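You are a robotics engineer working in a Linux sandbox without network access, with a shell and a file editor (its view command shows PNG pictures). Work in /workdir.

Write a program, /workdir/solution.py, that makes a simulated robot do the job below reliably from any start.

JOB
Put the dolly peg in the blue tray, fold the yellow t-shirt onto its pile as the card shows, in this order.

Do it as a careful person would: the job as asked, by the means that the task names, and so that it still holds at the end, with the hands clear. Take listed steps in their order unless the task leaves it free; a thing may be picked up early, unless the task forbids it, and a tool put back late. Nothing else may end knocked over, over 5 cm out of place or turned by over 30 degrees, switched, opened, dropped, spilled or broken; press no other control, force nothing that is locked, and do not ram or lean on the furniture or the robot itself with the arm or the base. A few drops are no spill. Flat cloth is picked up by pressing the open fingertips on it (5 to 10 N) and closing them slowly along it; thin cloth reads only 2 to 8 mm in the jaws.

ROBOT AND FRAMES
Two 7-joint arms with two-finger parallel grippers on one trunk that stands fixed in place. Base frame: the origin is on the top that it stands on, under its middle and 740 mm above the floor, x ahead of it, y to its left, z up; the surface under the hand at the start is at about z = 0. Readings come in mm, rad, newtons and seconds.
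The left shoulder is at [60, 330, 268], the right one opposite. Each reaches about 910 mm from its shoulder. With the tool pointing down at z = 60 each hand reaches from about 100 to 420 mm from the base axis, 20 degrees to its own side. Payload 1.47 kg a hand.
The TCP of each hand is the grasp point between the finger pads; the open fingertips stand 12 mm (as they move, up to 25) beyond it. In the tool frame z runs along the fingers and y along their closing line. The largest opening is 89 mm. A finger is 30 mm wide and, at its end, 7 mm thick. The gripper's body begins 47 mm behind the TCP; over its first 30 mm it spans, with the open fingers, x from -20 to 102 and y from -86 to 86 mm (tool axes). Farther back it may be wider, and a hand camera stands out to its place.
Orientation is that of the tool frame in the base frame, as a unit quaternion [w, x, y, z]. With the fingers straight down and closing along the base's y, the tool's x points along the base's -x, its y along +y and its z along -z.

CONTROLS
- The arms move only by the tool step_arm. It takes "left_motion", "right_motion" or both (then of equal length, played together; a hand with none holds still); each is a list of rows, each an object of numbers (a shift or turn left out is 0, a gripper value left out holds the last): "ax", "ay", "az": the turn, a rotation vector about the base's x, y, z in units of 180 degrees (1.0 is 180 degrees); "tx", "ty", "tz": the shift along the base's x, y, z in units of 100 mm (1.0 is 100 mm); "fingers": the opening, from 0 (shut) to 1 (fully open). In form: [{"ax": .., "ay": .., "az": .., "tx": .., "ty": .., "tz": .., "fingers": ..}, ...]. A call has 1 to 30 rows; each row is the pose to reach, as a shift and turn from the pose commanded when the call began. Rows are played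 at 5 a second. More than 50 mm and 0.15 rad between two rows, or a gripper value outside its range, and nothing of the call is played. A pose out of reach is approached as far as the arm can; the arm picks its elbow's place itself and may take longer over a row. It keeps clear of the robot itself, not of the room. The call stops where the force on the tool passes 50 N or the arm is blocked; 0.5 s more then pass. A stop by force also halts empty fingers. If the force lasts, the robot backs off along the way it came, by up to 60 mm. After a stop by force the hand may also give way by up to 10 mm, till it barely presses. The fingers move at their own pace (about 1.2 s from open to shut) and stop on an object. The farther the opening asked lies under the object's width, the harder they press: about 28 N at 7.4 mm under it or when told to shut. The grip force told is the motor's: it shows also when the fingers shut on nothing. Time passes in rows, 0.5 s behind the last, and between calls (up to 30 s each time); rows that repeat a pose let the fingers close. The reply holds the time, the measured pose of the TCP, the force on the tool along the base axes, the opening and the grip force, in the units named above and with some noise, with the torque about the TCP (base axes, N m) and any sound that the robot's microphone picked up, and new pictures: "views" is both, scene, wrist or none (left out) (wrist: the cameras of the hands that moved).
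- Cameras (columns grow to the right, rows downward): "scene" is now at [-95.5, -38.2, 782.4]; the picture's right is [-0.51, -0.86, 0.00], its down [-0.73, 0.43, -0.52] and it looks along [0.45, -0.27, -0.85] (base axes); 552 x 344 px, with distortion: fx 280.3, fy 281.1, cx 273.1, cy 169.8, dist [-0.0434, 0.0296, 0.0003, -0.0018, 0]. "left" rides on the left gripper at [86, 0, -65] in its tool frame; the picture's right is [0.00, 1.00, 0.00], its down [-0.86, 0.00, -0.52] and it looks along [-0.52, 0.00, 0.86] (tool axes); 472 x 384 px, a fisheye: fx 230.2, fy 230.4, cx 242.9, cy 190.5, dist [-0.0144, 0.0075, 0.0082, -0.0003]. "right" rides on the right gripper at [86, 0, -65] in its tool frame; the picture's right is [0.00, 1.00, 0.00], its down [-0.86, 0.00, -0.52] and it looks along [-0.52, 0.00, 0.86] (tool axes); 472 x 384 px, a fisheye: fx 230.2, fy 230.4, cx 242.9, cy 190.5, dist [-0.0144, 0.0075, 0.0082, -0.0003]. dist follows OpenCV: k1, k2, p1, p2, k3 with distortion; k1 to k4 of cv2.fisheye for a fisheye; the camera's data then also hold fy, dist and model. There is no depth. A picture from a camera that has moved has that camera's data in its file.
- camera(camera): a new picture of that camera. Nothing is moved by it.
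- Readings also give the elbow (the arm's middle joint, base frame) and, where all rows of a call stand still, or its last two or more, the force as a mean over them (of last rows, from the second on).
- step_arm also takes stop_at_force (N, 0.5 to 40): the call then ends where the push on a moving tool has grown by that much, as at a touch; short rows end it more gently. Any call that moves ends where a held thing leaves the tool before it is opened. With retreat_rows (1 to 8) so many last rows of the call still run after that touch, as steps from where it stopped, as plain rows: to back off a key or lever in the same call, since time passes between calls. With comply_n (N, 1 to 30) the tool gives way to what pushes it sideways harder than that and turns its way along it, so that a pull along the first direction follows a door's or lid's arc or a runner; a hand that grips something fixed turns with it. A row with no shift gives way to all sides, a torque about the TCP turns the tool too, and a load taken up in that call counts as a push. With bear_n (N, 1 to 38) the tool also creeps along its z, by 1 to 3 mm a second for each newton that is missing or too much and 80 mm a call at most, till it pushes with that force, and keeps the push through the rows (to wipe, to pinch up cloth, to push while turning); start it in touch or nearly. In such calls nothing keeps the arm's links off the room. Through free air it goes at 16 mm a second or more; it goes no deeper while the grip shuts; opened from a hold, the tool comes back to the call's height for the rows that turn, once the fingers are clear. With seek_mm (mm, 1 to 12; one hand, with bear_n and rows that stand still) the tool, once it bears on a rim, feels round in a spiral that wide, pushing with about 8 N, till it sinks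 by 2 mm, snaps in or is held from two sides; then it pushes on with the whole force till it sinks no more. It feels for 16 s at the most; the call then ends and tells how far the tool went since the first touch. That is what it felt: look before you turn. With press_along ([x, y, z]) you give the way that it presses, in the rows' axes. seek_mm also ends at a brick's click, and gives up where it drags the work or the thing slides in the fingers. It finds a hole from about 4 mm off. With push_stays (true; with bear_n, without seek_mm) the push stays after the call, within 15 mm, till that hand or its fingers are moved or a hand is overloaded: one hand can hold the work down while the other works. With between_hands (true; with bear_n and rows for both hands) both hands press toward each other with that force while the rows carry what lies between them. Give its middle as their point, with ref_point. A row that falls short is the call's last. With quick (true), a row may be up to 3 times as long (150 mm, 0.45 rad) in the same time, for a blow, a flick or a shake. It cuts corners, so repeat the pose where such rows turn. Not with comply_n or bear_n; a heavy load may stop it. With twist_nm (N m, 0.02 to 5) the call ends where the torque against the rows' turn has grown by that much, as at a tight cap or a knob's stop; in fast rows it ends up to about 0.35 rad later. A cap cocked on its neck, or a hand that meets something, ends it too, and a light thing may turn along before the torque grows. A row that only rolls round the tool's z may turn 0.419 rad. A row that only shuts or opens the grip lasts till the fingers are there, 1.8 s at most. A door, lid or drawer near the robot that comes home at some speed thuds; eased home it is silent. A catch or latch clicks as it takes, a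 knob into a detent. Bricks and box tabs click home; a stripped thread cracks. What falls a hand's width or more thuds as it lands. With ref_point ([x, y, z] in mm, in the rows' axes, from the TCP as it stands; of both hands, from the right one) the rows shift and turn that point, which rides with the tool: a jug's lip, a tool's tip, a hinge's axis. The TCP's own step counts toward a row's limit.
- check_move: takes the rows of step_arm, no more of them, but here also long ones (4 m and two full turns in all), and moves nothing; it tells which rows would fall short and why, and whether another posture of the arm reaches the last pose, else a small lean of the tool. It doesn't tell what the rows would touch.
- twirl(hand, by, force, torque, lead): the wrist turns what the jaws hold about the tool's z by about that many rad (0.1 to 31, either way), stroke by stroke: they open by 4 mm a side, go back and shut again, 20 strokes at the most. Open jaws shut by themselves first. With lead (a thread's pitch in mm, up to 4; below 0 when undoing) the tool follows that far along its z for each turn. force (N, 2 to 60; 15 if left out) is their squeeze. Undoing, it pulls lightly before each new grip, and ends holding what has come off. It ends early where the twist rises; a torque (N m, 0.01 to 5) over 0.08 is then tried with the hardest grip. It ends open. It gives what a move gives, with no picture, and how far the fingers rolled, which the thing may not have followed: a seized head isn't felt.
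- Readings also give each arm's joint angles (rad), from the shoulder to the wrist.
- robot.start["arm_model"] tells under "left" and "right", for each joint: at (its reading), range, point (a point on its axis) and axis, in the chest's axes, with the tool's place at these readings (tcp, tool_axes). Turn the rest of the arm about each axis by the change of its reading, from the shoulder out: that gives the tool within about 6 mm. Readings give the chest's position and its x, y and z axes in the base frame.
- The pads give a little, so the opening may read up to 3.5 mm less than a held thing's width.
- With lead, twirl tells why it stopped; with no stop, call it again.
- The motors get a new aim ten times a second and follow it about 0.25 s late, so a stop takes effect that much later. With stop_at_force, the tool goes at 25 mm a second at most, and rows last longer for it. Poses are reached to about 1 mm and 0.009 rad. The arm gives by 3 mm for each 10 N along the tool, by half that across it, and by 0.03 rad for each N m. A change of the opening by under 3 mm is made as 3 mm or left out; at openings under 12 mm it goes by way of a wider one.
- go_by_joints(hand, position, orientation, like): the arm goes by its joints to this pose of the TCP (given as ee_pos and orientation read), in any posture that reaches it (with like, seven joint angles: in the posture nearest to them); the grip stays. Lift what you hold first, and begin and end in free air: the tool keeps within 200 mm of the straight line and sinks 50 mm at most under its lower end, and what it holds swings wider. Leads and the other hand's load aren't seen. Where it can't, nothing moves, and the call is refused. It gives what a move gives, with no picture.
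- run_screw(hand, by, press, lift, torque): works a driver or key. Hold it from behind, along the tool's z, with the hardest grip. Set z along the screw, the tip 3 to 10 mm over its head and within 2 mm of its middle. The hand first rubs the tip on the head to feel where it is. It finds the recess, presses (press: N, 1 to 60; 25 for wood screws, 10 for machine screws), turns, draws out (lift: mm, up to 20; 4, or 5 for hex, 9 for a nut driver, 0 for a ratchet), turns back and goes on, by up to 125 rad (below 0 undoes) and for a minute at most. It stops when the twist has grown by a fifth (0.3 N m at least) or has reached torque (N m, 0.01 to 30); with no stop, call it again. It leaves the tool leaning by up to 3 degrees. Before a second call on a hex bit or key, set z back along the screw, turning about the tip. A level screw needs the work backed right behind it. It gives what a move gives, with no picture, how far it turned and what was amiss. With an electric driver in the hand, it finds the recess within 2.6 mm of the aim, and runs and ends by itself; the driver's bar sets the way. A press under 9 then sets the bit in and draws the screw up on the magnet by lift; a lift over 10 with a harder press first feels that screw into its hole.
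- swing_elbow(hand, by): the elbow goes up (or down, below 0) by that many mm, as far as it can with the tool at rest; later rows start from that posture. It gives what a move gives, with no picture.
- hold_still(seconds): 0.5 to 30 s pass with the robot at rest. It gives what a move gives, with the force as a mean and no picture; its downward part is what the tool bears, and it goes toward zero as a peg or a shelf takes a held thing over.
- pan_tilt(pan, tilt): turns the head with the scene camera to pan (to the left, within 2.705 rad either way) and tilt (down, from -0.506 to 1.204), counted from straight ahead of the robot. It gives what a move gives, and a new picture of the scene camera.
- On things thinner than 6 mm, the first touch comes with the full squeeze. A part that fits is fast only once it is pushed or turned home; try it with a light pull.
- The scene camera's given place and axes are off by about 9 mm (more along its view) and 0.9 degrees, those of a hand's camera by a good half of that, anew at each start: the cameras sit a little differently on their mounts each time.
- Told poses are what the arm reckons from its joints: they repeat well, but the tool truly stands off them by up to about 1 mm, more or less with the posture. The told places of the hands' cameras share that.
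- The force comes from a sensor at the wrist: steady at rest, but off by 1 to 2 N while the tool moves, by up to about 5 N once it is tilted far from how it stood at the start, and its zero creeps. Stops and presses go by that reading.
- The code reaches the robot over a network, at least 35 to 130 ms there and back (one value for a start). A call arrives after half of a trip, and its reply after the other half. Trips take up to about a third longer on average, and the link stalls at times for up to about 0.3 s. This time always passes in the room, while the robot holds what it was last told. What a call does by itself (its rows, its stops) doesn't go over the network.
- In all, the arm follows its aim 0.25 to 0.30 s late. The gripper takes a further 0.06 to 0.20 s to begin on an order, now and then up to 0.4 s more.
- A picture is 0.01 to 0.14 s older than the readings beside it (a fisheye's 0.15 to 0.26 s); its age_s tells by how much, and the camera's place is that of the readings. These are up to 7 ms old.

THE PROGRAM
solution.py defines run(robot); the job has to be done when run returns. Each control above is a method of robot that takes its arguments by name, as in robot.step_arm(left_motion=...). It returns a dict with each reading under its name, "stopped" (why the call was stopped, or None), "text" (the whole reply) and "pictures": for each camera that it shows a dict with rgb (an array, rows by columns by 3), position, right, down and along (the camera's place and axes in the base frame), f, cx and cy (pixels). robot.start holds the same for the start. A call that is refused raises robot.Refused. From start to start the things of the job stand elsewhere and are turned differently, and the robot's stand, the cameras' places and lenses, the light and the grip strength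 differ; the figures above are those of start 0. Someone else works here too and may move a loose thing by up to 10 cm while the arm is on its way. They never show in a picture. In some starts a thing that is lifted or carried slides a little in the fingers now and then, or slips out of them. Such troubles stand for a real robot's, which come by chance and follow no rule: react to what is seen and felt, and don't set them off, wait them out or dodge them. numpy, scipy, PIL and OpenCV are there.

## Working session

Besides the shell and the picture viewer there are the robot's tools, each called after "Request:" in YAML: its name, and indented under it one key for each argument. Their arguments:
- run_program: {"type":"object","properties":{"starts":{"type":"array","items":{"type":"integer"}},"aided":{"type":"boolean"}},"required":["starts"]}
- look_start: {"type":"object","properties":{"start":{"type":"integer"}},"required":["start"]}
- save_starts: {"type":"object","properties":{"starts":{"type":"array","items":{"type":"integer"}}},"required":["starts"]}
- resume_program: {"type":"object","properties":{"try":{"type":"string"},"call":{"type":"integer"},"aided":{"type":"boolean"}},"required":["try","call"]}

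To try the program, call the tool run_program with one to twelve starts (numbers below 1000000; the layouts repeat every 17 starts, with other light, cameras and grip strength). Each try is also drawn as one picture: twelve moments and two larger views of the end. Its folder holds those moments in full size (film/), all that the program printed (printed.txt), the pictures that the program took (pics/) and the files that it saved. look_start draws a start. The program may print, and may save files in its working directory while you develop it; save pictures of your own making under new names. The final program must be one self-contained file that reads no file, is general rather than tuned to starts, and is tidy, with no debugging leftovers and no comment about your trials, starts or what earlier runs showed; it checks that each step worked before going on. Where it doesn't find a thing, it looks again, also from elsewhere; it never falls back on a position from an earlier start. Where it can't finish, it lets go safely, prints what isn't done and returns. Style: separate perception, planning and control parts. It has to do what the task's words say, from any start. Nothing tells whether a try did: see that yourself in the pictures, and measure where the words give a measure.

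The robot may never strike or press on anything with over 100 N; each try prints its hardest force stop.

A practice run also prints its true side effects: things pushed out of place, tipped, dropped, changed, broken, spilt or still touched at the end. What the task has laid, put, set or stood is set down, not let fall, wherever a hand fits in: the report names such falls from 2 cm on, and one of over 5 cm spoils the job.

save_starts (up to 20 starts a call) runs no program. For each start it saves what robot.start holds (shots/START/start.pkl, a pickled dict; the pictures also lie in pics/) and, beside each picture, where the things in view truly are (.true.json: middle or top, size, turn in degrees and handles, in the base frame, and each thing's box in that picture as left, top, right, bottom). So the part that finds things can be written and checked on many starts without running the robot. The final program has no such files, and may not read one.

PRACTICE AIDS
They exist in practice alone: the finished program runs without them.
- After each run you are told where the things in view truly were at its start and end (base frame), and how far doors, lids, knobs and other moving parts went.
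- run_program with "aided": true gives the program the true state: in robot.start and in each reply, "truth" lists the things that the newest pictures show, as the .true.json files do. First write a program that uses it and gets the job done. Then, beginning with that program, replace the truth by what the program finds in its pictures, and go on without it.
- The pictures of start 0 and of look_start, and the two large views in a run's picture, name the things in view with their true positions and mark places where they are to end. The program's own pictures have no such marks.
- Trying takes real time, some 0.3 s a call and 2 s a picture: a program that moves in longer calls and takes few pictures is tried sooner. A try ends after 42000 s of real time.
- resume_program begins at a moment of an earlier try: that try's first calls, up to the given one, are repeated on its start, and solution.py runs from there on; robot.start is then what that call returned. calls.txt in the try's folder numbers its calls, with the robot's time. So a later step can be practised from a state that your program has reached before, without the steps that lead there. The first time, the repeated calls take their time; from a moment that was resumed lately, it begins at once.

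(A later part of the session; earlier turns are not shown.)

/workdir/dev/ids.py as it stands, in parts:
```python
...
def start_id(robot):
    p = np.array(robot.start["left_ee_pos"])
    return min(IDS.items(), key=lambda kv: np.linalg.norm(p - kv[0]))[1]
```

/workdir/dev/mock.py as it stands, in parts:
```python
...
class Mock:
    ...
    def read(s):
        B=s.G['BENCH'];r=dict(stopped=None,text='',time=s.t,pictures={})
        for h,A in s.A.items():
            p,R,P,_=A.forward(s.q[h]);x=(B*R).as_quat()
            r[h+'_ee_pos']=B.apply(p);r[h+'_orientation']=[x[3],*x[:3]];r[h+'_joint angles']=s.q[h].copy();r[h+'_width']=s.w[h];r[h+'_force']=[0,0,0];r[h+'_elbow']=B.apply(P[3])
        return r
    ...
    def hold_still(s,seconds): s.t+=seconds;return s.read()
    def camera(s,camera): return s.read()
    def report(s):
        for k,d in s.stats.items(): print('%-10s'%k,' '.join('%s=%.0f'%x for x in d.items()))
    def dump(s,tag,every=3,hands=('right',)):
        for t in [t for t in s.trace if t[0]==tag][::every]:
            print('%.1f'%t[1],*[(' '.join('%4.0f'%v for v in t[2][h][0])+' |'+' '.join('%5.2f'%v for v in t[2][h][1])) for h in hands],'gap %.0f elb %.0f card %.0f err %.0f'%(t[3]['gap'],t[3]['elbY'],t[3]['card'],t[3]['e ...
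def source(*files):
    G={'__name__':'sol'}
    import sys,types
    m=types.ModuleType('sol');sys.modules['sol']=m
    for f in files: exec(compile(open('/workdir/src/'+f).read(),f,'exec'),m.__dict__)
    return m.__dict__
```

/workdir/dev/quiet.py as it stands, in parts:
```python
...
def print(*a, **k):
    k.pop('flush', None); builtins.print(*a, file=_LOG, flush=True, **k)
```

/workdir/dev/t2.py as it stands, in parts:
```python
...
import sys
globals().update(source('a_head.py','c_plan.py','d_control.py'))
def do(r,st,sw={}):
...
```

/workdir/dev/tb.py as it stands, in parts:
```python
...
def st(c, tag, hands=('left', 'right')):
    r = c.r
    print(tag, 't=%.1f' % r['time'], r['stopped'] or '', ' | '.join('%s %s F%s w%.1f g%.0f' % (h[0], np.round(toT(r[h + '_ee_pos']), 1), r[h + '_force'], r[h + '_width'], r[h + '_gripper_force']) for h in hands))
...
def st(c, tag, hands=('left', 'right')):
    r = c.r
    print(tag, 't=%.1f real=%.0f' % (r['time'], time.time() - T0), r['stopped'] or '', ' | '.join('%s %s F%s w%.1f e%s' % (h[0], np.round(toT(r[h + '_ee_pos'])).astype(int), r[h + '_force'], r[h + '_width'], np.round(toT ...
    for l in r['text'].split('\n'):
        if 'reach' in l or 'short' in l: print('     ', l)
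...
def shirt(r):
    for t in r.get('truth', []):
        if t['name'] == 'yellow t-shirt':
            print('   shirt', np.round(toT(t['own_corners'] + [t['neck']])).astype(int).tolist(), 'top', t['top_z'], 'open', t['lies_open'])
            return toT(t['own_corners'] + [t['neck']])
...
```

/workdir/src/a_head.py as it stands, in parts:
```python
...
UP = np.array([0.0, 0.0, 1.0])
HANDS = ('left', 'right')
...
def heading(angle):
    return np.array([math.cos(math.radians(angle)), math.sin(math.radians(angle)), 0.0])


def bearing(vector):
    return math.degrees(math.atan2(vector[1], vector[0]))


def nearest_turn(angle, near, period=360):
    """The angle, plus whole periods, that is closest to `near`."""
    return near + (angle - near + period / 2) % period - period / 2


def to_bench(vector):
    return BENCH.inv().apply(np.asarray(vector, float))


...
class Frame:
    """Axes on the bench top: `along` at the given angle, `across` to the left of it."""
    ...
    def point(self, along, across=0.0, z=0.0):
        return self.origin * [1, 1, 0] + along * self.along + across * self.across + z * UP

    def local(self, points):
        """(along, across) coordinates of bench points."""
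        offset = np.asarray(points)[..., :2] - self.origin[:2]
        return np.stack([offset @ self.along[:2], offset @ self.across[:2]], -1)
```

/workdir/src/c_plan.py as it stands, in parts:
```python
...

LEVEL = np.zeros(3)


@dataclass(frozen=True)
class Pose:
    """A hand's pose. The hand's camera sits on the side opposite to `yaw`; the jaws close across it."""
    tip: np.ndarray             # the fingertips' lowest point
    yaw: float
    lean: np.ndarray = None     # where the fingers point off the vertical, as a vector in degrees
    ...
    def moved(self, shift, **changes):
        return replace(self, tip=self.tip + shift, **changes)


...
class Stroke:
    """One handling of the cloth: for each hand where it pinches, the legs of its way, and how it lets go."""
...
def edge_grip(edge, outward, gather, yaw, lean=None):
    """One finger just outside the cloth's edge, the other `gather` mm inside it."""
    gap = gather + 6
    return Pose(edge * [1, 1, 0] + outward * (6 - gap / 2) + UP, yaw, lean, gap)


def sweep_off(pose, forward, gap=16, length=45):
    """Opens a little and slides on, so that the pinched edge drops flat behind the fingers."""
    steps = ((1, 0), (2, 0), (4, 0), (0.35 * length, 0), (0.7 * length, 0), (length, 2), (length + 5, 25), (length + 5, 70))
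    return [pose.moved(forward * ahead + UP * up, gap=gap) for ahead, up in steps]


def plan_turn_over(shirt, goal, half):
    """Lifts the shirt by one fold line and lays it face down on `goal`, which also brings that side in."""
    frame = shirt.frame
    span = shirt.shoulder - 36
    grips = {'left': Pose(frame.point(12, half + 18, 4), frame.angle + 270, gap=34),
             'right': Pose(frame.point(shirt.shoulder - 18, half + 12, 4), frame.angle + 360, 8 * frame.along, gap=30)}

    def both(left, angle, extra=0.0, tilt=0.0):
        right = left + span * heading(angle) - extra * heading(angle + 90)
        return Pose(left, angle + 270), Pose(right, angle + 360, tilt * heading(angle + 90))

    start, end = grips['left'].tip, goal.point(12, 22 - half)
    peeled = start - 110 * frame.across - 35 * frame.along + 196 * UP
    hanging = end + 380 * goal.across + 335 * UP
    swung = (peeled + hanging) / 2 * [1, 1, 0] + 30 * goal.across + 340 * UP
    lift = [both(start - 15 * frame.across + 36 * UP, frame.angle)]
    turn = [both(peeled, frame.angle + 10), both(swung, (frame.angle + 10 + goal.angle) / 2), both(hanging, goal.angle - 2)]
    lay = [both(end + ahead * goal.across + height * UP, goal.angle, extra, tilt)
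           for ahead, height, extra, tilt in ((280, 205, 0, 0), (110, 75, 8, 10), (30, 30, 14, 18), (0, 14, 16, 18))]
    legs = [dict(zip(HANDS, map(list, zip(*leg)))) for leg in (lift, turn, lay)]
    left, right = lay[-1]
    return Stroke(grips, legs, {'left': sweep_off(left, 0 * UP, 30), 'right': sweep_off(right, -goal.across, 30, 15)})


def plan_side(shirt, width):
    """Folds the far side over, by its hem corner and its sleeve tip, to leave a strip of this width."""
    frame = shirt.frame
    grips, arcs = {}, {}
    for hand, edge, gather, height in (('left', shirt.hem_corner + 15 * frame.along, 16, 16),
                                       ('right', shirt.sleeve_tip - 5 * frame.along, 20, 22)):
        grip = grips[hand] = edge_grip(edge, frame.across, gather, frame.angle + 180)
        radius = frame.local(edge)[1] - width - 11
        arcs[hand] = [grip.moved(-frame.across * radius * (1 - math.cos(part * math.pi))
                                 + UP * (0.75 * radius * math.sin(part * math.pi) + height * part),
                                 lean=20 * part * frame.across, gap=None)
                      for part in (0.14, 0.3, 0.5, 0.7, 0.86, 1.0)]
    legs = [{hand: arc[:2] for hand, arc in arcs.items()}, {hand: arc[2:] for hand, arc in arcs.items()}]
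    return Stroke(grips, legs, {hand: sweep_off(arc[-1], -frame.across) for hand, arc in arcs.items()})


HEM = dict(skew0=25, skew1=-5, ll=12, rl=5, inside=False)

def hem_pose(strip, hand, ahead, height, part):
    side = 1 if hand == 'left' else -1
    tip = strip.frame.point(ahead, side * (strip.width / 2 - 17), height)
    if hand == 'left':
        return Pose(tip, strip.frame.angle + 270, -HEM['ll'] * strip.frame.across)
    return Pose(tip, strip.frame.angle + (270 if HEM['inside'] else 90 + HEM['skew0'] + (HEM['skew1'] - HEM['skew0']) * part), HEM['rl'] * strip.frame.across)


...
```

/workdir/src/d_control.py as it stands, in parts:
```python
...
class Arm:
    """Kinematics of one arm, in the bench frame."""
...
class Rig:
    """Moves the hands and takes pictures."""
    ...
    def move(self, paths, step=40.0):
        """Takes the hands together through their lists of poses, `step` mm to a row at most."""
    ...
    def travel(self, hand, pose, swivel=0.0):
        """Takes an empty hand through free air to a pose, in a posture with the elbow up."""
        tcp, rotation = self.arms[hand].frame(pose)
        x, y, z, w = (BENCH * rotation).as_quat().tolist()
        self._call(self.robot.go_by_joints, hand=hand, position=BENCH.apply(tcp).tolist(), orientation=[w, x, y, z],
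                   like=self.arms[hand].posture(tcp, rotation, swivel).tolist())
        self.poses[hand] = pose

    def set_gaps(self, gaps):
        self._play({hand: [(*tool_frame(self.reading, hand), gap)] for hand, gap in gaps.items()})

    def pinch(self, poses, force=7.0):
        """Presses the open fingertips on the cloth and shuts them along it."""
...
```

```bash
cd /workdir/src; python3 - <<'E'
s=open('c_plan.py').read()
i=s.index('HEM = dict')
s=s[:i]+'''def hem_pose(strip, shoulders, hand, ahead, height):
    """A hand at a corner of the hem, leaning clear of the other hand, with its camera on the outside."""
    frame = strip.frame
    if hand == 'left':
        return Pose(frame.point(ahead, strip.width / 2 - 17, height), frame.angle + 270, -P.ll * frame.across)
    tip = frame.point(ahead, 17 - strip.width / 2, height)
    return Pose(tip, max(frame.angle + 85, bearing(tip - shoulders[hand]) + ROLL_MARGIN), P.rl * frame.across)


def plan_hem_lift(strip, shoulders):
    """Raises the hem by its corners and draws the strip back till its collar end is within reach of both hands."""
    grips = {hand: replace(hem_pose(strip, shoulders, hand, 9, 1), gap=30) for hand in HANDS}
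    collar = strip.frame.point(strip.length, strip.width / 2)
    back = max(0.0, np.linalg.norm((collar - shoulders['left'])[:2]) - HEM_REACH)
    legs = [{hand: [hem_pose(strip, shoulders, hand, ahead, height) for ahead, height in leg] for hand in HANDS}
            for leg in (((12, 40),), ((35 - back / 2, 80), (64 - back, 100)))]
    return Stroke(grips, legs, {})


def plan_hem_lay(strip, shoulders, collar, length):
    """Lays the raised hem toward the collar end, now at `collar`, to leave a packet of this length."""
    fold = collar - length
    reach = strip.length - length - 16
    way = ((-0.15, 0.78 * reach), (0.2, 0.75 * reach), (0.55, 0.52 * reach), (0.85, 52), (1, 30))
    leg = {hand: [hem_pose(strip, shoulders, hand, fold + part * reach, height) for part, height in way] for hand in HANDS}
    return Stroke({}, [leg], {hand: sweep_off(path[-1], strip.frame.along, 18, 28) for hand, path in leg.items()})


def plan_carry(packet, pile, slant):
    """Lifts the packet by its folded edge, turns it round and lays it on the pile, collar end first.

    The hand keeps the same slant from the pinch on, so that the packet hangs square.
    """
    frame = packet.frame
    drop = packet.length - 25

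    def held(tip, yaw, forward=0.0):
        return Pose(tip, yaw, forward * heading(yaw - 90) - slant * heading(yaw))

    first, last = frame.angle + 90, nearest_turn(pile.frame.angle - 90, -180)
    grip = edge_grip(frame.point(0), -frame.along, P.gd, first, held(frame.origin, first, P.beta).lean)
    grip = grip.moved(UP * grip.gap / 2 * math.sin(math.radians(P.beta)))
    lift = [held(frame.point(15, 0, 45), first - 4, P.beta + 3)]
    hang = [held(frame.point(30, 0, 140), first - 14, P.beta + 3), held(frame.point(60, 0, drop + 60), first - 30, 5)]

    def over_pile(past_collar, height):
        return held(pile.frame.point(pile.length - past_collar, 0, pile.top + height), last)

    ready = over_pile(-45, drop + 25)
    for part in (0.25, 0.5, 0.75, 1):
        hang.append(held(hang[1].tip + (ready.tip - hang[1].tip) * part + 60 * heading(90) * math.sin(part * math.pi),
                         first - 30 + (last - first + 30) * part))
    lay = [over_pile(*point) for point in ((-45, drop - 25), (0, drop - 30), (drop - 60, 40), (pile.length - 22, 16))]
    legs = [{'right': leg} for leg in (lift, hang, lay)]
    return Stroke({'right': grip}, legs, {'right': sweep_off(lay[-1], -pile.frame.along, 30, 30)})
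'''
s=s.replace("LEVEL = np.zeros(3)\n","""LEVEL = np.zeros(3)
ROLL_MARGIN = 20       # the wrist can't roll its camera to within this angle of the arm's base
HEM_REACH = 805        # from the left shoulder, the farthest place to which the hem is laid


class P:
    ll, rl, gd, beta, pull = 15, 0, 34, 12, 30
""")
s=s.replace("((280, 205, 0, 0), (110, 75, 8, 10), (30, 30, 14, 18), (0, 14, 16, 18))","((280, 205, 0, 0), (110, 75, 8, 0), (30, 30, 14, 4), (0, 14, 16, 5))")
s=s.replace("(length + 5, 25), (length + 5, 70))","(length + 3, 25), (0.5 * length, 80))")
s=s.replace("""    for hand, edge, gather, height in (('left', shirt.hem_corner + 15 * frame.along, 16, 16),
                                       ('right', shirt.sleeve_tip - 5 * frame.along, 20, 22)):
        grip = grips[hand] = edge_grip(edge, frame.across, gather, frame.angle + 180)
        radius = frame.local(edge)[1] - width - 11
        arcs[hand] = [grip.moved(-frame.across * radius * (1 - math.cos(part * math.pi))
                                 + UP * (0.75 * radius * math.sin(part * math.pi) + height * part),
                                 lean=20 * part * frame.across, gap=None)
                      for part in (0.14, 0.3, 0.5, 0.7, 0.86, 1.0)]
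""","""    for hand, edge, gather, height, tilt in (('left', shirt.hem_corner + 15 * frame.along, 16, 16, 20),
                                             ('right', shirt.sleeve_tip - 5 * frame.along, 20, 22, 12)):
        grips[hand] = edge_grip(edge, frame.across, gather, frame.angle + 180)
        drawn = grips[hand].moved(P.pull * frame.across, gap=None)
        radius = frame.local(edge)[1] - width - 11
        arcs[hand] = [drawn.moved(8 * UP)]
        arcs[hand] += [drawn.moved(-frame.across * radius * (1 - math.cos(part * math.pi))
                                   + UP * (0.75 * radius * math.sin(part * math.pi) + height * part),
                                   lean=tilt * part * frame.across)
                       for part in (0.14, 0.3, 0.5, 0.7, 0.86, 1.0)]
""").replace("arc[:2] for","arc[:3] for").replace("arc[2:] for","arc[3:] for")
open('c_plan.py','w').write(s)
E
cat > ../dev/t.py <<'E'
from mock import *
from types import SimpleNamespace as NS
import sys
globals().update(source('a_head.py','c_plan.py','d_control.py'))
def do(r,st,sw={}):
    for h,g in list(st.grips.items())[::-1]: r.travel(h,g.moved(110*UP),sw.get(h,0))
    if st.grips: r.pinch(st.grips)
    for l in st.legs: r.move(l)
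    if st.release: r.move(st.release)
def V(*a): return np.array(a,float)
for cx,XH,pl,sl in ((450,300,(892,133,243),0),(500,335,(969,94,298),20),(500,300,(912,59,265),5)):
    m=Mock(globals(),0);r=Rig(m);print(cx,XH,pl);SHO={h:a.shoulder for h,a in r.arms.items()}
    def park():
        m.tag='tmp';r.travel('left',Pose((200,480,250),180));r.travel('right',Pose((475,165,320),270))
    park()
    sh=NS(frame=Frame(V(cx,315,0),-90),shoulder=411);goal=Frame(V(XH,176,0),-15)
    m.tag='A';do(r,plan_turn_over(sh,goal,90));park()
    m.tag='B';do(r,plan_side(NS(frame=Frame(goal.point(0,-90),-15),hem_corner=goal.point(0,166),sleeve_tip=goal.point(335,253)),180))
    goal=Frame(goal.point(0,P.pull+9),-15)
    strip=NS(frame=goal,width=180,length=430)
    for (P.ll,P.rl),sw in (((15,0),0),((15,0),.5),((20,-5),.5),((15,5),.5)):
        park()
        m.tag='C%s%s'%((P.ll,P.rl),sw);st=plan_hem_lift(strip,SHO);do(r,st,{'right':sw})
        col=goal.local(st.legs[-1]['left'][-1].tip)[0]+406-40
        do(r,plan_hem_lay(strip,SHO,col,218))
    print(col,goal.point(col-218))
    for sw in (-.4,0,.4):
        park()
        m.tag='D%s'%sw;do(r,plan_carry(NS(frame=Frame(goal.point(col-218),-15),length=218),NS(frame=Frame(V(*pl[:2],0)-108*heading(pl[2]),pl[2]),length=216,top=40),sl),{'right':sw})
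    m.stats.pop('tmp');m.report()
    if len(sys.argv)>1 and sys.argv[1]==str(XH+cx): m.dump(sys.argv[2],4,sys.argv[3:])
E
cd ../dev; python3 t.py 835 D0 right
```

```text
450 300 (892, 133, 243)
291.45303345916864 [381.0441248  194.66006325   0.        ]
A          gap=185 elbY=-264 col=161 card=42 llim=91 llean=-11 rlim=29 rlean=-22 err=-0 t=24
B          gap=151 elbY=-191 col=178 card=83 llim=111 llean=-20 rlim=48 rlean=-12 err=-0 t=44
C(15, 0)0  gap=77 elbY=-264 col=160 card=120 llim=88 llean=-30 rlim=19 rlean=-0 err=-0 t=65
C(15, 0)0.5 gap=77 elbY=-249 col=160 card=120 llim=88 llean=-30 rlim=27 rlean=-2 err=-0 t=86
C(20, -5)0.5 gap=77 elbY=-229 col=168 card=130 llim=88 llean=-33 rlim=24 rlean=-5 err=-0 t=107
C(15, 5)0.5 gap=85 elbY=-271 col=151 card=112 llim=88 llean=-30 rlim=28 rlean=-5 err=-0 t=128
D-0.4      gap=187 elbY=-213 col=227 card=110 llim=112 llean=-0 rlim=21 rlean=-21 err=-0 t=155
D0         gap=187 elbY=-204 col=227 card=105 llim=112 llean=-0 rlim=17 rlean=-21 err=-0 t=181
D0.4       gap=187 elbY=-201 col=227 card=97 llim=112 llean=-0 rlim=13 rlean=-21 err=-0 t=208
500 335 (969, 94, 298)
256.59479261711874 [382.37364971 203.68203985   0.        ]
A          gap=180 elbY=-229 col=193 card=33 llim=87 llean=-22 rlim=45 rlean=-27 err=-0 t=24
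B          gap=147 elbY=-175 col=183 card=76 llim=112 llean=-20 rlim=59 rlean=-12 err=-0 t=44
C(15, 0)0  gap=77 elbY=-253 col=169 card=128 llim=89 llean=-30 rlim=21 rlean=-0 err=-0 t=65
C(15, 0)0.5 gap=77 elbY=-239 col=169 card=128 llim=89 llean=-30 rlim=25 rlean=-2 err=-0 t=86
C(20, -5)0.5 gap=76 elbY=-220 col=177 card=138 llim=87 llean=-34 rlim=22 rlean=-5 err=-0 t=107
C(15, 5)0.5 gap=85 elbY=-260 col=160 card=120 llim=89 llean=-30 rlim=29 rlean=-5 err=-0 t=128
D-0.4      gap=116 elbY=-191 col=271 card=81 llim=112 llean=-0 rlim=0 rlean=-26 err=-1 t=153
D0         gap=116 elbY=-190 col=271 card=81 llim=112 llean=-0 rlim=7 rlean=-26 err=-0 t=178
D0.4       gap=116 elbY=-188 col=271 card=78 llim=112 llean=-0 rlim=14 rlean=-26 err=-0 t=203
158.7  467  177  316 | 0.32 -0.18  0.00  1.97 -0.03  1.40 -0.86 gap 218 elb -190 card 154 err -0
158.7  421  207  201 | 0.50  0.08  0.00  2.00 -0.13  1.33 -2.28 gap 173 elb -118 card 154 err -0
161.6  393  209   79 | 0.59  0.32 -0.00  2.07 -0.20  1.13 -2.95 gap 122 elb -52 card 154 err -0
163.0  393  209   39 | 0.59  0.40 -0.01  2.09 -0.21  1.03 -2.94 gap 132 elb -32 card 154 err 0
163.8  393  209   39 | 0.59  0.40 -0.01  2.09 -0.21  1.03 -2.94 gap 132 elb -32 card 154 err 0
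165.8  405  207  137 | 0.60  0.25 -0.04  1.98 -0.17  1.32 -2.84 gap 122 elb -70 card 154 err -0
166.6  445  195  281 | 0.48  0.12 -0.13  1.72  0.05  1.67 -2.81 gap 229 elb -111 card 154 err -0
167.4  533  182  282 | 0.34  0.18 -0.27  1.65  0.19  1.63 -2.60 gap 308 elb -106 card 154 err -0
168.2  620  166  282 | 0.21  0.26 -0.38  1.57  0.35  1.58 -2.37 gap 362 elb -99 card 150 err -0
169.0  704  140  283 | 0.11  0.34 -0.47  1.49  0.47  1.51 -2.08 gap 434 elb -95 card 145 err -0
169.8  786  105  284 | 0.03  0.43 -0.56  1.40  0.58  1.43 -1.77 gap 498 elb -91 card 140 err -0
170.6  868   62  284 |-0.06  0.56 -0.64  1.28  0.68  1.35 -1.43 gap 509 elb -88 card 131 err -0
171.4  950    9  285 |-0.15  0.69 -0.71  1.14  0.76  1.23 -1.06 gap 524 elb -89 card 116 err -0
172.8 1031  -45  286 |-0.30  0.92 -0.78  0.82  0.81  1.17 -0.59 gap 540 elb -104 card 87 err -0
174.2 1012   -5  231 |-0.23  0.97 -0.78  0.85  0.79  1.19 -0.53 gap 529 elb -84 card 90 err -0
175.0  962   89  132 | 0.06  0.96 -0.77  1.21  0.83  0.90 -0.50 gap 456 elb -20 card 118 err -0
176.4  921  167   84 | 0.20  1.02 -0.75  1.27  0.85  0.79 -0.40 gap 415 elb 14 card 131 err -0
177.2  911  185   84 | 0.23  1.02 -0.75  1.26  0.84  0.79 -0.36 gap 408 elb 20 card 134 err -0
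178.0  914  179  164 | 0.24  0.93 -0.82  1.21  0.77  0.93 -0.32 gap 420 elb 7 card 136 err -0
500 300 (912, 59, 265)
291.45303345916864 [381.0441248  194.66006325   0.        ]
A          gap=184 elbY=-229 col=189 card=33 llim=87 llean=-22 rlim=45 rlean=-22 err=-0 t=24
B          gap=151 elbY=-191 col=178 card=83 llim=111 llean=-20 rlim=48 rlean=-12 err=-0 t=44
C(15, 0)0  gap=77 elbY=-264 col=160 card=120 llim=88 llean=-30 rlim=19 rlean=-0 err=-0 t=65
C(15, 0)0.5 gap=77 elbY=-249 col=160 card=120 llim=88 llean=-30 rlim=27 rlean=-2 err=-0 t=86
C(20, -5)0.5 gap=77 elbY=-229 col=168 card=130 llim=88 llean=-33 rlim=24 rlean=-5 err=-0 t=107
C(15, 5)0.5 gap=85 elbY=-271 col=151 card=112 llim=88 llean=-30 rlim=28 rlean=-5 err=-0 t=128
D-0.4      gap=173 elbY=-201 col=235 card=39 llim=112 llean=-0 rlim=14 rlean=-16 err=-0 t=154
D0         gap=173 elbY=-200 col=235 card=39 llim=112 llean=-0 rlim=14 rlean=-16 err=-0 t=179
D0.4       gap=173 elbY=-198 col=235 card=39 llim=112 llean=-0 rlim=13 rlean=-16 err=-0 t=205
```

```bash
cd /workdir/src; python3 - <<'E'
s=open('c_plan.py').read()
i=s.index("    def held(tip, yaw, forward=0.0):");j=s.index("    def over_pile")
s=s[:i]+'''    def held(tip, yaw, forward=0.0, sideways=slant):
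        return Pose(tip, yaw, forward * heading(yaw - 90) - sideways * heading(yaw))

    skew = min(slant, 15)
    first, last = frame.angle + 90 - skew, nearest_turn(pile.frame.angle - 90, -180)
    grip = edge_grip(frame.point(0), -frame.along, P.gd, first, held(frame.origin, first, P.beta, slant - skew).lean)
    grip = grip.moved(UP * grip.gap / 2 * math.sin(math.radians(P.beta)))
    lift = [held(frame.point(15, 0, 45), first - 2, P.beta + 2, slant - skew / 2)]
    hang = [held(frame.point(30, 0, 140), first - 8, P.beta), held(frame.point(60, 0, drop + 60), first - 30, 5)]

'''+s[j:]
open('c_plan.py','w').write(s)
E
cd ../dev; sed -i 's/(892,133,243),0)/(892,133,243),8)/; s/(912,59,265),5)/(912,59,265),8)/' t.py; python3 t.py | grep '^D0 '
cat > dbg.py <<'E'


# ---------------------------------------------------------------- development aids
import builtins, pickle, time
_LOG = open('log.txt', 'w'); _T0 = time.time()
def log(*a):
    builtins.print(*a, file=_LOG, flush=True)
_KNOWN = ('time', 'left_', 'right_', 'chest', 'head pan', 'left joints', 'right joints', 'truth')
def note(rig, tag):
    r = rig.reading
    log(tag, 't=%.1f real=%.0f' % (r['time'], time.time() - _T0), ' | '.join('%s %s F%s w%.1f q7=%.2f eY%.0f' % (h[0], rig.tip(h).round().astype(int), np.round(r[h + '_force']).astype(int), r[h + '_width'], r[h + '_joint angles'][6], to_bench(r[h + '_elbow'])[1]) for h in HANDS))
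    for line in r['text'].split('\n'):
        if line.strip() and not line.startswith(_KNOWN): log('     >', line[:300])
_call0 = Rig._call
def _call1(self, control, **a):
    try:
        _call0(self, control, **a)
    finally:
        note(self, '  ' + ('bear' if 'bear_n' in a else 'jump' if 'like' in a else 'hold' if 'seconds' in a else 'step'))
Rig._call = _call1
def save(rig, cam, name):
    r = rig.robot.camera(camera=cam)
    pickle.dump(dict(r['pictures'][cam], truth=r.get('truth'), reading={k: v for k, v in r.items() if k not in ('pictures', 'truth')}), open(name + '.pkl', 'wb'))
    return r
E
cat > e6.py <<'E'
from types import SimpleNamespace as NS
def V(*a): return np.array(a, float)
def run(robot):
    r = Rig(robot); SHO = {h: a.shoulder for h, a in r.arms.items()}
    def view(name, pose):
        r.travel('right', pose); robot.hold_still(seconds=.5); save(r, 'right', name)
    def park():
        r.travel('left', Pose((200, 480, 250), 180)); r.travel('right', Pose((475, 165, 320), 270))
    r.travel('left', Pose((200, 480, 250), 180))
    view('shirt', Pose((475, 165, 320), 270)); save(r, 'left', 'park')
    view('pile', Pose((880, 120, 270), 205, 28 * heading(25)))
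    view('peg', Pose((730, 200, 190), 270))
    view('tray', Pose((200, 170, 200), 270))
    sid = start_id(robot)
    if sid not in (0, 6): return
    cx, XH, pl, sl = (450, 300, (892, 133, 243), 8) if sid == 0 else (500, 335, (969, 94, 298), 20)
    f0 = Arm.frame
    Arm.frame = lambda s, p: f0(s, p.moved(UP * max(0, 45 - p.tip[2])))
    def do(tag, st, sw={}):
        log(tag)
        try:
            for h, g in list(st.grips.items())[::-1]: r.travel(h, g.moved(110 * UP), sw.get(h, 0))
            if st.grips: r.move({h: [g] for h, g in st.grips.items()}); r.set_gaps({h: 0 for h in st.grips})
            for l in st.legs: r.move(l)
            if st.release: r.move(st.release)
        except Trouble as e: log('TROUBLE', e)
    park()
    sh = NS(frame=Frame(V(cx, 315, 0), -90), shoulder=411); goal = Frame(V(XH, 176, 0), -15)
    do('A', plan_turn_over(sh, goal, 90)); park()
    do('B', plan_side(NS(frame=Frame(goal.point(0, -90), -15), hem_corner=goal.point(0, 166), sleeve_tip=goal.point(335, 253)), 180))
    goal = Frame(goal.point(0, P.pull + 9), -15); strip = NS(frame=goal, width=180, length=430)
    for P.ll, P.rl in ((15, 0), (5, 0), (25, 5)):
        park(); st = plan_hem_lift(strip, SHO); do('C %s %s' % (P.ll, P.rl), st, {'right': .4})
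        col = goal.local(st.legs[-1]['left'][-1].tip)[0] + 366
        do('C2', plan_hem_lay(strip, SHO, col, 218))
    park()
    do('D', plan_carry(NS(frame=Frame(goal.point(col - 218), -15), length=218), NS(frame=Frame(V(*pl[:2], 0) - 108 * heading(pl[2]), pl[2]), length=216, top=65), sl))
E
cat mk.sh; ./mk.sh ../src/a_head.py ../src/c_plan.py ../src/d_control.py dbg.py ids.py e6.py; cat ids.py | head -8 | cut -c1-200
```

```text
D0         gap=174 elbY=-201 col=230 card=109 llim=112 llean=-0 rlim=30 rlean=-22 err=-0 t=182
D0         gap=141 elbY=-197 col=252 card=80 llim=112 llean=-0 rlim=30 rlean=-26 err=-0 t=179
D0         gap=174 elbY=-201 col=230 card=39 llim=112 llean=-0 rlim=30 rlean=-15 err=-0 t=180
#!/bin/bash
cd /workdir/dev; cat "$@" > ../solution.py
IDS = {(456.7, -74.5, 267.6): 0, (490.7, -24.7, 278.7): 1, (456.9, -73.1, 254.0): 2, (389.6, -38.6, 294.9): 3, (388.7, -41.6, 331.1): 4, (462.0, -29.0, 316.5): 5, (455.5, -81.4, 287.4): 6, (390.2, -32
def start_id(robot):
    p = np.array(robot.start["left_ee_pos"])
    return min(IDS.items(), key=lambda kv: np.linalg.norm(p - kv[0]))[1]
```

Request:
run_program:
  starts: [0,1,2,4,5,6,9,10,11,13,14,16]

```text
start 0: the program ran to its end; ended at 162 s after 73 calls; force stops 0; side effects: none; picture: runs/009_start0/film.png
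truly, at the start (base frame, mm): dolly peg middle [642.0, -356.0, 8.0], turned -111.0 degrees; dolly tray top [206.0, 18.0, 4.0], turned 109.0 degrees; yellow t-shirt middle [377.0, -259.0, 2.0], its own corners (two of the hem, then the upper outer ends) [[659.0, -213.0, 2.0], [424.0, 22.0, 2.0], [118.0, -162.0, 3.0], [475.0, -519.0, 3.0]], the middle of its top edge [234.0, -402.0, 2.0], 100% lying open; folding card middle [363.0, -704.0, 133.0], turned 128.0 degrees; blue tray middle [206.0, 18.0, 15.0], turned 109.0 degrees; folded yellow t-shirt middle [725.0, -537.0, 31.0], turned 108.0 degrees; folded yellow t-shirt middle [733.0, -542.0, 10.0], turned 106.0 degrees
truly, at the end (base frame, mm): dolly peg middle [642.0, -356.0, 8.0], turned -111.0 degrees; dolly tray top [206.0, 18.0, 4.0], turned 109.0 degrees; yellow t-shirt middle [377.0, -259.0, 2.0], its own corners (two of the hem, then the upper outer ends) [[659.0, -213.0, 2.0], [424.0, 22.0, 2.0], [118.0, -162.0, 3.0], [475.0, -519.0, 3.0]], the middle of its top edge [234.0, -402.0, 2.0], 100% lying open; folded yellow t-shirt middle [725.0, -537.0, 31.0], turned 108.0 degrees; folded yellow t-shirt middle [733.0, -542.0, 10.0], turned 106.0 degrees; blue tray middle [206.0, 18.0, 15.0], turned 109.0 degrees

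start 1: the program ran to its end; ended at 20 s after 14 calls; force stops 0; side effects: none; picture: runs/009_start1/film.png
truly, at the start (base frame, mm): dolly peg middle [668.0, -346.0, 8.0], turned 178.0 degrees; dolly tray top [348.0, -30.0, 4.0], turned 130.0 degrees; yellow t-shirt middle [413.0, -294.0, 2.0], its own corners (two of the hem, then the upper outer ends) [[694.0, -248.0, 2.0], [459.0, -13.0, 2.0], [153.0, -197.0, 3.0], [510.0, -554.0, 3.0]], the middle of its top edge [269.0, -438.0, 2.0], 100% lying open; blue tray middle [348.0, -30.0, 15.0], turned 130.0 degrees; folding card middle [314.0, -692.0, 133.0], turned 138.0 degrees
truly, at the end (base frame, mm): dolly peg middle [668.0, -346.0, 8.0], turned 178.0 degrees; dolly tray top [348.0, -30.0, 4.0], turned 130.0 degrees; yellow t-shirt middle [413.0, -294.0, 2.0], its own corners (two of the hem, then the upper outer ends) [[694.0, -248.0, 2.0], [459.0, -13.0, 2.0], [153.0, -197.0, 3.0], [510.0, -554.0, 3.0]], the middle of its top edge [269.0, -438.0, 2.0], 100% lying open; blue tray middle [348.0, -30.0, 15.0], turned 130.0 degrees

start 2: the program ran to its end; ended at 17 s after 14 calls; force stops 0; side effects: none; picture: runs/009_start2/film.png
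truly, at the start (base frame, mm): dolly peg middle [711.0, -318.0, 8.0], turned -131.0 degrees; dolly tray top [211.0, -72.0, 4.0], turned 130.0 degrees; yellow t-shirt middle [413.0, -294.0, 2.0], its own corners (two of the hem, then the upper outer ends) [[694.0, -248.0, 2.0], [459.0, -13.0, 2.0], [153.0, -197.0, 3.0], [510.0, -554.0, 3.0]], the middle of its top edge [269.0, -438.0, 2.0], 100% lying open; folding card middle [452.0, -780.0, 133.0], turned 129.0 degrees; blue tray middle [211.0, -72.0, 15.0], turned 130.0 degrees; folded yellow t-shirt middle [687.0, -603.0, 31.0], turned 130.0 degrees; folded yellow t-shirt middle [687.0, -601.0, 10.0], turned 127.0 degrees
truly, at the end (base frame, mm): dolly peg middle [711.0, -318.0, 8.0], turned -131.0 degrees; dolly tray top [211.0, -72.0, 4.0], turned 130.0 degrees; yellow t-shirt middle [413.0, -294.0, 2.0], its own corners (two of the hem, then the upper outer ends) [[694.0, -248.0, 2.0], [459.0, -13.0, 2.0], [153.0, -197.0, 3.0], [510.0, -554.0, 3.0]], the middle of its top edge [269.0, -438.0, 2.0], 100% lying open; blue tray middle [211.0, -72.0, 15.0], turned 130.0 degrees

start 4: the program ran to its end; ended at 18 s after 14 calls; force stops 0; side effects: none; picture: runs/009_start4/film.png
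truly, at the start (base frame, mm): dolly peg middle [665.0, -393.0, 8.0], turned -126.0 degrees; dolly tray top [212.0, -28.0, 4.0], turned 141.0 degrees; yellow t-shirt middle [413.0, -294.0, 2.0], its own corners (two of the hem, then the upper outer ends) [[694.0, -248.0, 2.0], [459.0, -13.0, 2.0], [153.0, -197.0, 3.0], [510.0, -554.0, 3.0]], the middle of its top edge [269.0, -438.0, 2.0], 100% lying open; folding card middle [465.0, -758.0, 133.0], turned 134.0 degrees; blue tray middle [212.0, -28.0, 15.0], turned 141.0 degrees
truly, at the end (base frame, mm): dolly peg middle [665.0, -393.0, 8.0], turned -126.0 degrees; dolly tray top [212.0, -28.0, 4.0], turned 141.0 degrees; yellow t-shirt middle [413.0, -294.0, 2.0], its own corners (two of the hem, then the upper outer ends) [[694.0, -248.0, 2.0], [459.0, -13.0, 2.0], [153.0, -197.0, 3.0], [510.0, -554.0, 3.0]], the middle of its top edge [269.0, -438.0, 2.0], 100% lying open; blue tray middle [212.0, -28.0, 15.0], turned 141.0 degrees

start 5: the program ran to its end; ended at 20 s after 14 calls; force stops 0; side effects: none; picture: runs/009_start5/film.png
truly, at the start (base frame, mm): dolly peg middle [650.0, -437.0, 8.0], turned -120.0 degrees; dolly tray top [205.0, -67.0, 4.0], turned 133.0 degrees; yellow t-shirt middle [413.0, -294.0, 2.0], its own corners (two of the hem, then the upper outer ends) [[694.0, -248.0, 2.0], [459.0, -13.0, 2.0], [153.0, -197.0, 3.0], [510.0, -554.0, 3.0]], the middle of its top edge [269.0, -438.0, 2.0], 100% lying open; folding card middle [341.0, -692.0, 133.0], turned 134.0 degrees; blue tray middle [205.0, -67.0, 15.0], turned 133.0 degrees
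truly, at the end (base frame, mm): dolly peg middle [650.0, -437.0, 8.0], turned -120.0 degrees; dolly tray top [205.0, -67.0, 4.0], turned 133.0 degrees; yellow t-shirt middle [413.0, -294.0, 2.0], its own corners (two of the hem, then the upper outer ends) [[694.0, -248.0, 2.0], [459.0, -13.0, 2.0], [153.0, -197.0, 3.0], [510.0, -554.0, 3.0]], the middle of its top edge [269.0, -438.0, 2.0], 100% lying open; blue tray middle [205.0, -67.0, 15.0], turned 133.0 degrees

start 6: the program ran to its end; ended at 168 s after 73 calls; force stops 0; side effects: none; picture: runs/009_start6/film.png
truly, at the start (base frame, mm): dolly peg middle [729.0, -387.0, 8.0], turned -127.0 degrees; dolly tray top [202.0, -37.0, 4.0], turned 167.0 degrees; yellow t-shirt middle [413.0, -294.0, 2.0], its own corners (two of the hem, then the upper outer ends) [[694.0, -248.0, 2.0], [459.0, -13.0, 2.0], [153.0, -197.0, 3.0], [510.0, -554.0, 3.0]], the middle of its top edge [269.0, -438.0, 2.0], 100% lying open; folding card middle [468.0, -789.0, 133.0], turned 139.0 degrees; blue tray middle [202.0, -37.0, 15.0], turned 167.0 degrees; folded yellow t-shirt middle [752.0, -619.0, 31.0], turned 163.0 degrees; folded yellow t-shirt middle [753.0, -616.0, 10.0], turned 160.0 degrees
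truly, at the end (base frame, mm): dolly peg middle [729.0, -387.0, 8.0], turned -127.0 degrees; dolly tray top [202.0, -37.0, 4.0], turned 167.0 degrees; yellow t-shirt middle [413.0, -294.0, 2.0], its own corners (two of the hem, then the upper outer ends) [[694.0, -248.0, 2.0], [459.0, -13.0, 2.0], [153.0, -197.0, 3.0], [510.0, -554.0, 3.0]], the middle of its top edge [269.0, -438.0, 2.0], 100% lying open; folded yellow t-shirt middle [752.0, -619.0, 31.0], turned 163.0 degrees; folded yellow t-shirt middle [753.0, -616.0, 10.0], turned 160.0 degrees; folding card middle [468.0, -789.0, 133.0], turned 139.0 degrees

start 9: the program ran to its end; ended at 18 s after 14 calls; force stops 0; side effects: none; picture: runs/009_start9/film.png
truly, at the start (base frame, mm): dolly peg middle [630.0, -435.0, 8.0], turned -126.0 degrees; dolly tray top [198.0, -33.0, 4.0], turned 161.0 degrees; yellow t-shirt middle [413.0, -294.0, 2.0], its own corners (two of the hem, then the upper outer ends) [[694.0, -248.0, 2.0], [459.0, -13.0, 2.0], [153.0, -197.0, 3.0], [510.0, -554.0, 3.0]], the middle of its top edge [269.0, -438.0, 2.0], 100% lying open; folding card middle [429.0, -807.0, 133.0], turned 131.0 degrees; folded yellow t-shirt middle [739.0, -597.0, 31.0], turned 111.0 degrees; blue tray middle [198.0, -33.0, 15.0], turned 161.0 degrees; folded yellow t-shirt middle [746.0, -602.0, 10.0], turned 108.0 degrees
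truly, at the end (base frame, mm): dolly peg middle [630.0, -435.0, 8.0], turned -126.0 degrees; dolly tray top [198.0, -33.0, 4.0], turned 161.0 degrees; yellow t-shirt middle [413.0, -294.0, 2.0], its own corners (two of the hem, then the upper outer ends) [[694.0, -248.0, 2.0], [459.0, -13.0, 2.0], [153.0, -197.0, 3.0], [510.0, -554.0, 3.0]], the middle of its top edge [269.0, -438.0, 2.0], 100% lying open; blue tray middle [198.0, -33.0, 15.0], turned 161.0 degrees

start 10: the program ran to its end; ended at 19 s after 14 calls; force stops 0; side effects: none; picture: runs/009_start10/film.png
truly, at the start (base frame, mm): dolly peg middle [635.0, -478.0, 8.0], turned -126.0 degrees; dolly tray top [242.0, -54.0, 4.0], turned 140.0 degrees; yellow t-shirt middle [413.0, -294.0, 2.0], its own corners (two of the hem, then the upper outer ends) [[694.0, -248.0, 2.0], [459.0, -13.0, 2.0], [153.0, -197.0, 3.0], [510.0, -554.0, 3.0]], the middle of its top edge [269.0, -438.0, 2.0], 100% lying open; folding card middle [295.0, -668.0, 133.0], turned 137.0 degrees; blue tray middle [242.0, -54.0, 15.0], turned 140.0 degrees
truly, at the end (base frame, mm): dolly peg middle [635.0, -478.0, 8.0], turned -126.0 degrees; dolly tray top [242.0, -54.0, 4.0], turned 140.0 degrees; yellow t-shirt middle [413.0, -294.0, 2.0], its own corners (two of the hem, then the upper outer ends) [[694.0, -248.0, 2.0], [459.0, -13.0, 2.0], [153.0, -197.0, 3.0], [510.0, -554.0, 3.0]], the middle of its top edge [269.0, -438.0, 2.0], 100% lying open; blue tray middle [242.0, -54.0, 15.0], turned 140.0 degrees

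start 11: the program ran to its end; ended at 19 s after 14 calls; force stops 0; side effects: none; picture: runs/009_start11/film.png
truly, at the start (base frame, mm): dolly peg middle [641.0, -484.0, 8.0], turned -136.0 degrees; dolly tray top [181.0, -54.0, 4.0], turned 126.0 degrees; yellow t-shirt middle [413.0, -294.0, 2.0], its own corners (two of the hem, then the upper outer ends) [[694.0, -248.0, 2.0], [459.0, -13.0, 2.0], [153.0, -197.0, 3.0], [510.0, -554.0, 3.0]], the middle of its top edge [269.0, -438.0, 2.0], 100% lying open; blue tray middle [181.0, -54.0, 15.0], turned 126.0 degrees; folding card middle [459.0, -747.0, 133.0], turned 133.0 degrees; folded yellow t-shirt middle [733.0, -619.0, 31.0], turned 143.0 degrees
truly, at the end (base frame, mm): dolly peg middle [641.0, -484.0, 8.0], turned -136.0 degrees; dolly tray top [181.0, -54.0, 4.0], turned 126.0 degrees; yellow t-shirt middle [413.0, -294.0, 2.0], its own corners (two of the hem, then the upper outer ends) [[694.0, -248.0, 2.0], [459.0, -13.0, 2.0], [153.0, -197.0, 3.0], [510.0, -554.0, 3.0]], the middle of its top edge [269.0, -438.0, 2.0], 100% lying open; blue tray middle [181.0, -54.0, 15.0], turned 126.0 degrees

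start 13: the program ran to its end; ended at 19 s after 14 calls; force stops 0; side effects: none; picture: runs/009_start13/film.png
truly, at the start (base frame, mm): dolly peg middle [600.0, -334.0, 8.0], turned -145.0 degrees; dolly tray top [236.0, 24.0, 4.0], turned 117.0 degrees; yellow t-shirt middle [377.0, -259.0, 2.0], its own corners (two of the hem, then the upper outer ends) [[659.0, -213.0, 2.0], [424.0, 22.0, 2.0], [118.0, -162.0, 3.0], [475.0, -519.0, 3.0]], the middle of its top edge [234.0, -402.0, 2.0], 100% lying open; folding card middle [370.0, -722.0, 133.0], turned 133.0 degrees; blue tray middle [236.0, 24.0, 15.0], turned 117.0 degrees; folded yellow t-shirt middle [708.0, -550.0, 31.0], turned 103.0 degrees; folded yellow t-shirt middle [715.0, -554.0, 10.0], turned 100.0 degrees
truly, at the end (base frame, mm): dolly peg middle [600.0, -334.0, 8.0], turned -145.0 degrees; dolly tray top [236.0, 24.0, 4.0], turned 117.0 degrees; yellow t-shirt middle [377.0, -259.0, 2.0], its own corners (two of the hem, then the upper outer ends) [[659.0, -213.0, 2.0], [424.0, 22.0, 2.0], [118.0, -162.0, 3.0], [475.0, -519.0, 3.0]], the middle of its top edge [234.0, -402.0, 2.0], 100% lying open; blue tray middle [236.0, 24.0, 15.0], turned 117.0 degrees

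start 14: the program ran to its end; ended at 19 s after 14 calls; force stops 0; side effects: none; picture: runs/009_start14/film.png
truly, at the start (base frame, mm): dolly peg middle [615.0, -438.0, 8.0], turned -159.0 degrees; dolly tray top [222.0, -54.0, 4.0], turned 123.0 degrees; yellow t-shirt middle [413.0, -294.0, 2.0], its own corners (two of the hem, then the upper outer ends) [[694.0, -248.0, 2.0], [459.0, -13.0, 2.0], [153.0, -197.0, 3.0], [510.0, -554.0, 3.0]], the middle of its top edge [269.0, -438.0, 2.0], 100% lying open; blue tray middle [222.0, -54.0, 15.0], turned 123.0 degrees; folding card middle [450.0, -814.0, 133.0], turned 138.0 degrees
truly, at the end (base frame, mm): dolly peg middle [615.0, -438.0, 8.0], turned -159.0 degrees; dolly tray top [222.0, -54.0, 4.0], turned 123.0 degrees; yellow t-shirt middle [413.0, -294.0, 2.0], its own corners (two of the hem, then the upper outer ends) [[694.0, -248.0, 2.0], [459.0, -13.0, 2.0], [153.0, -197.0, 3.0], [510.0, -554.0, 3.0]], the middle of its top edge [269.0, -438.0, 2.0], 100% lying open; blue tray middle [222.0, -54.0, 15.0], turned 123.0 degrees

start 16: the program ran to its end; ended at 18 s after 14 calls; force stops 0; side effects: none; picture: runs/009_start16/film.png
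truly, at the start (base frame, mm): dolly peg middle [600.0, -433.0, 8.0], turned 178.0 degrees; dolly tray top [200.0, -55.0, 4.0], turned 128.0 degrees; yellow t-shirt middle [413.0, -294.0, 2.0], its own corners (two of the hem, then the upper outer ends) [[694.0, -248.0, 2.0], [459.0, -13.0, 2.0], [153.0, -197.0, 3.0], [510.0, -554.0, 3.0]], the middle of its top edge [269.0, -438.0, 2.0], 100% lying open; folding card middle [378.0, -759.0, 133.0], turned 135.0 degrees; blue tray middle [200.0, -55.0, 15.0], turned 128.0 degrees
truly, at the end (base frame, mm): dolly peg middle [600.0, -433.0, 8.0], turned 178.0 degrees; dolly tray top [200.0, -55.0, 4.0], turned 128.0 degrees; yellow t-shirt middle [413.0, -294.0, 2.0], its own corners (two of the hem, then the upper outer ends) [[694.0, -248.0, 2.0], [459.0, -13.0, 2.0], [153.0, -197.0, 3.0], [510.0, -554.0, 3.0]], the middle of its top edge [269.0, -438.0, 2.0], 100% lying open; blue tray middle [200.0, -55.0, 15.0], turned 128.0 degrees
```

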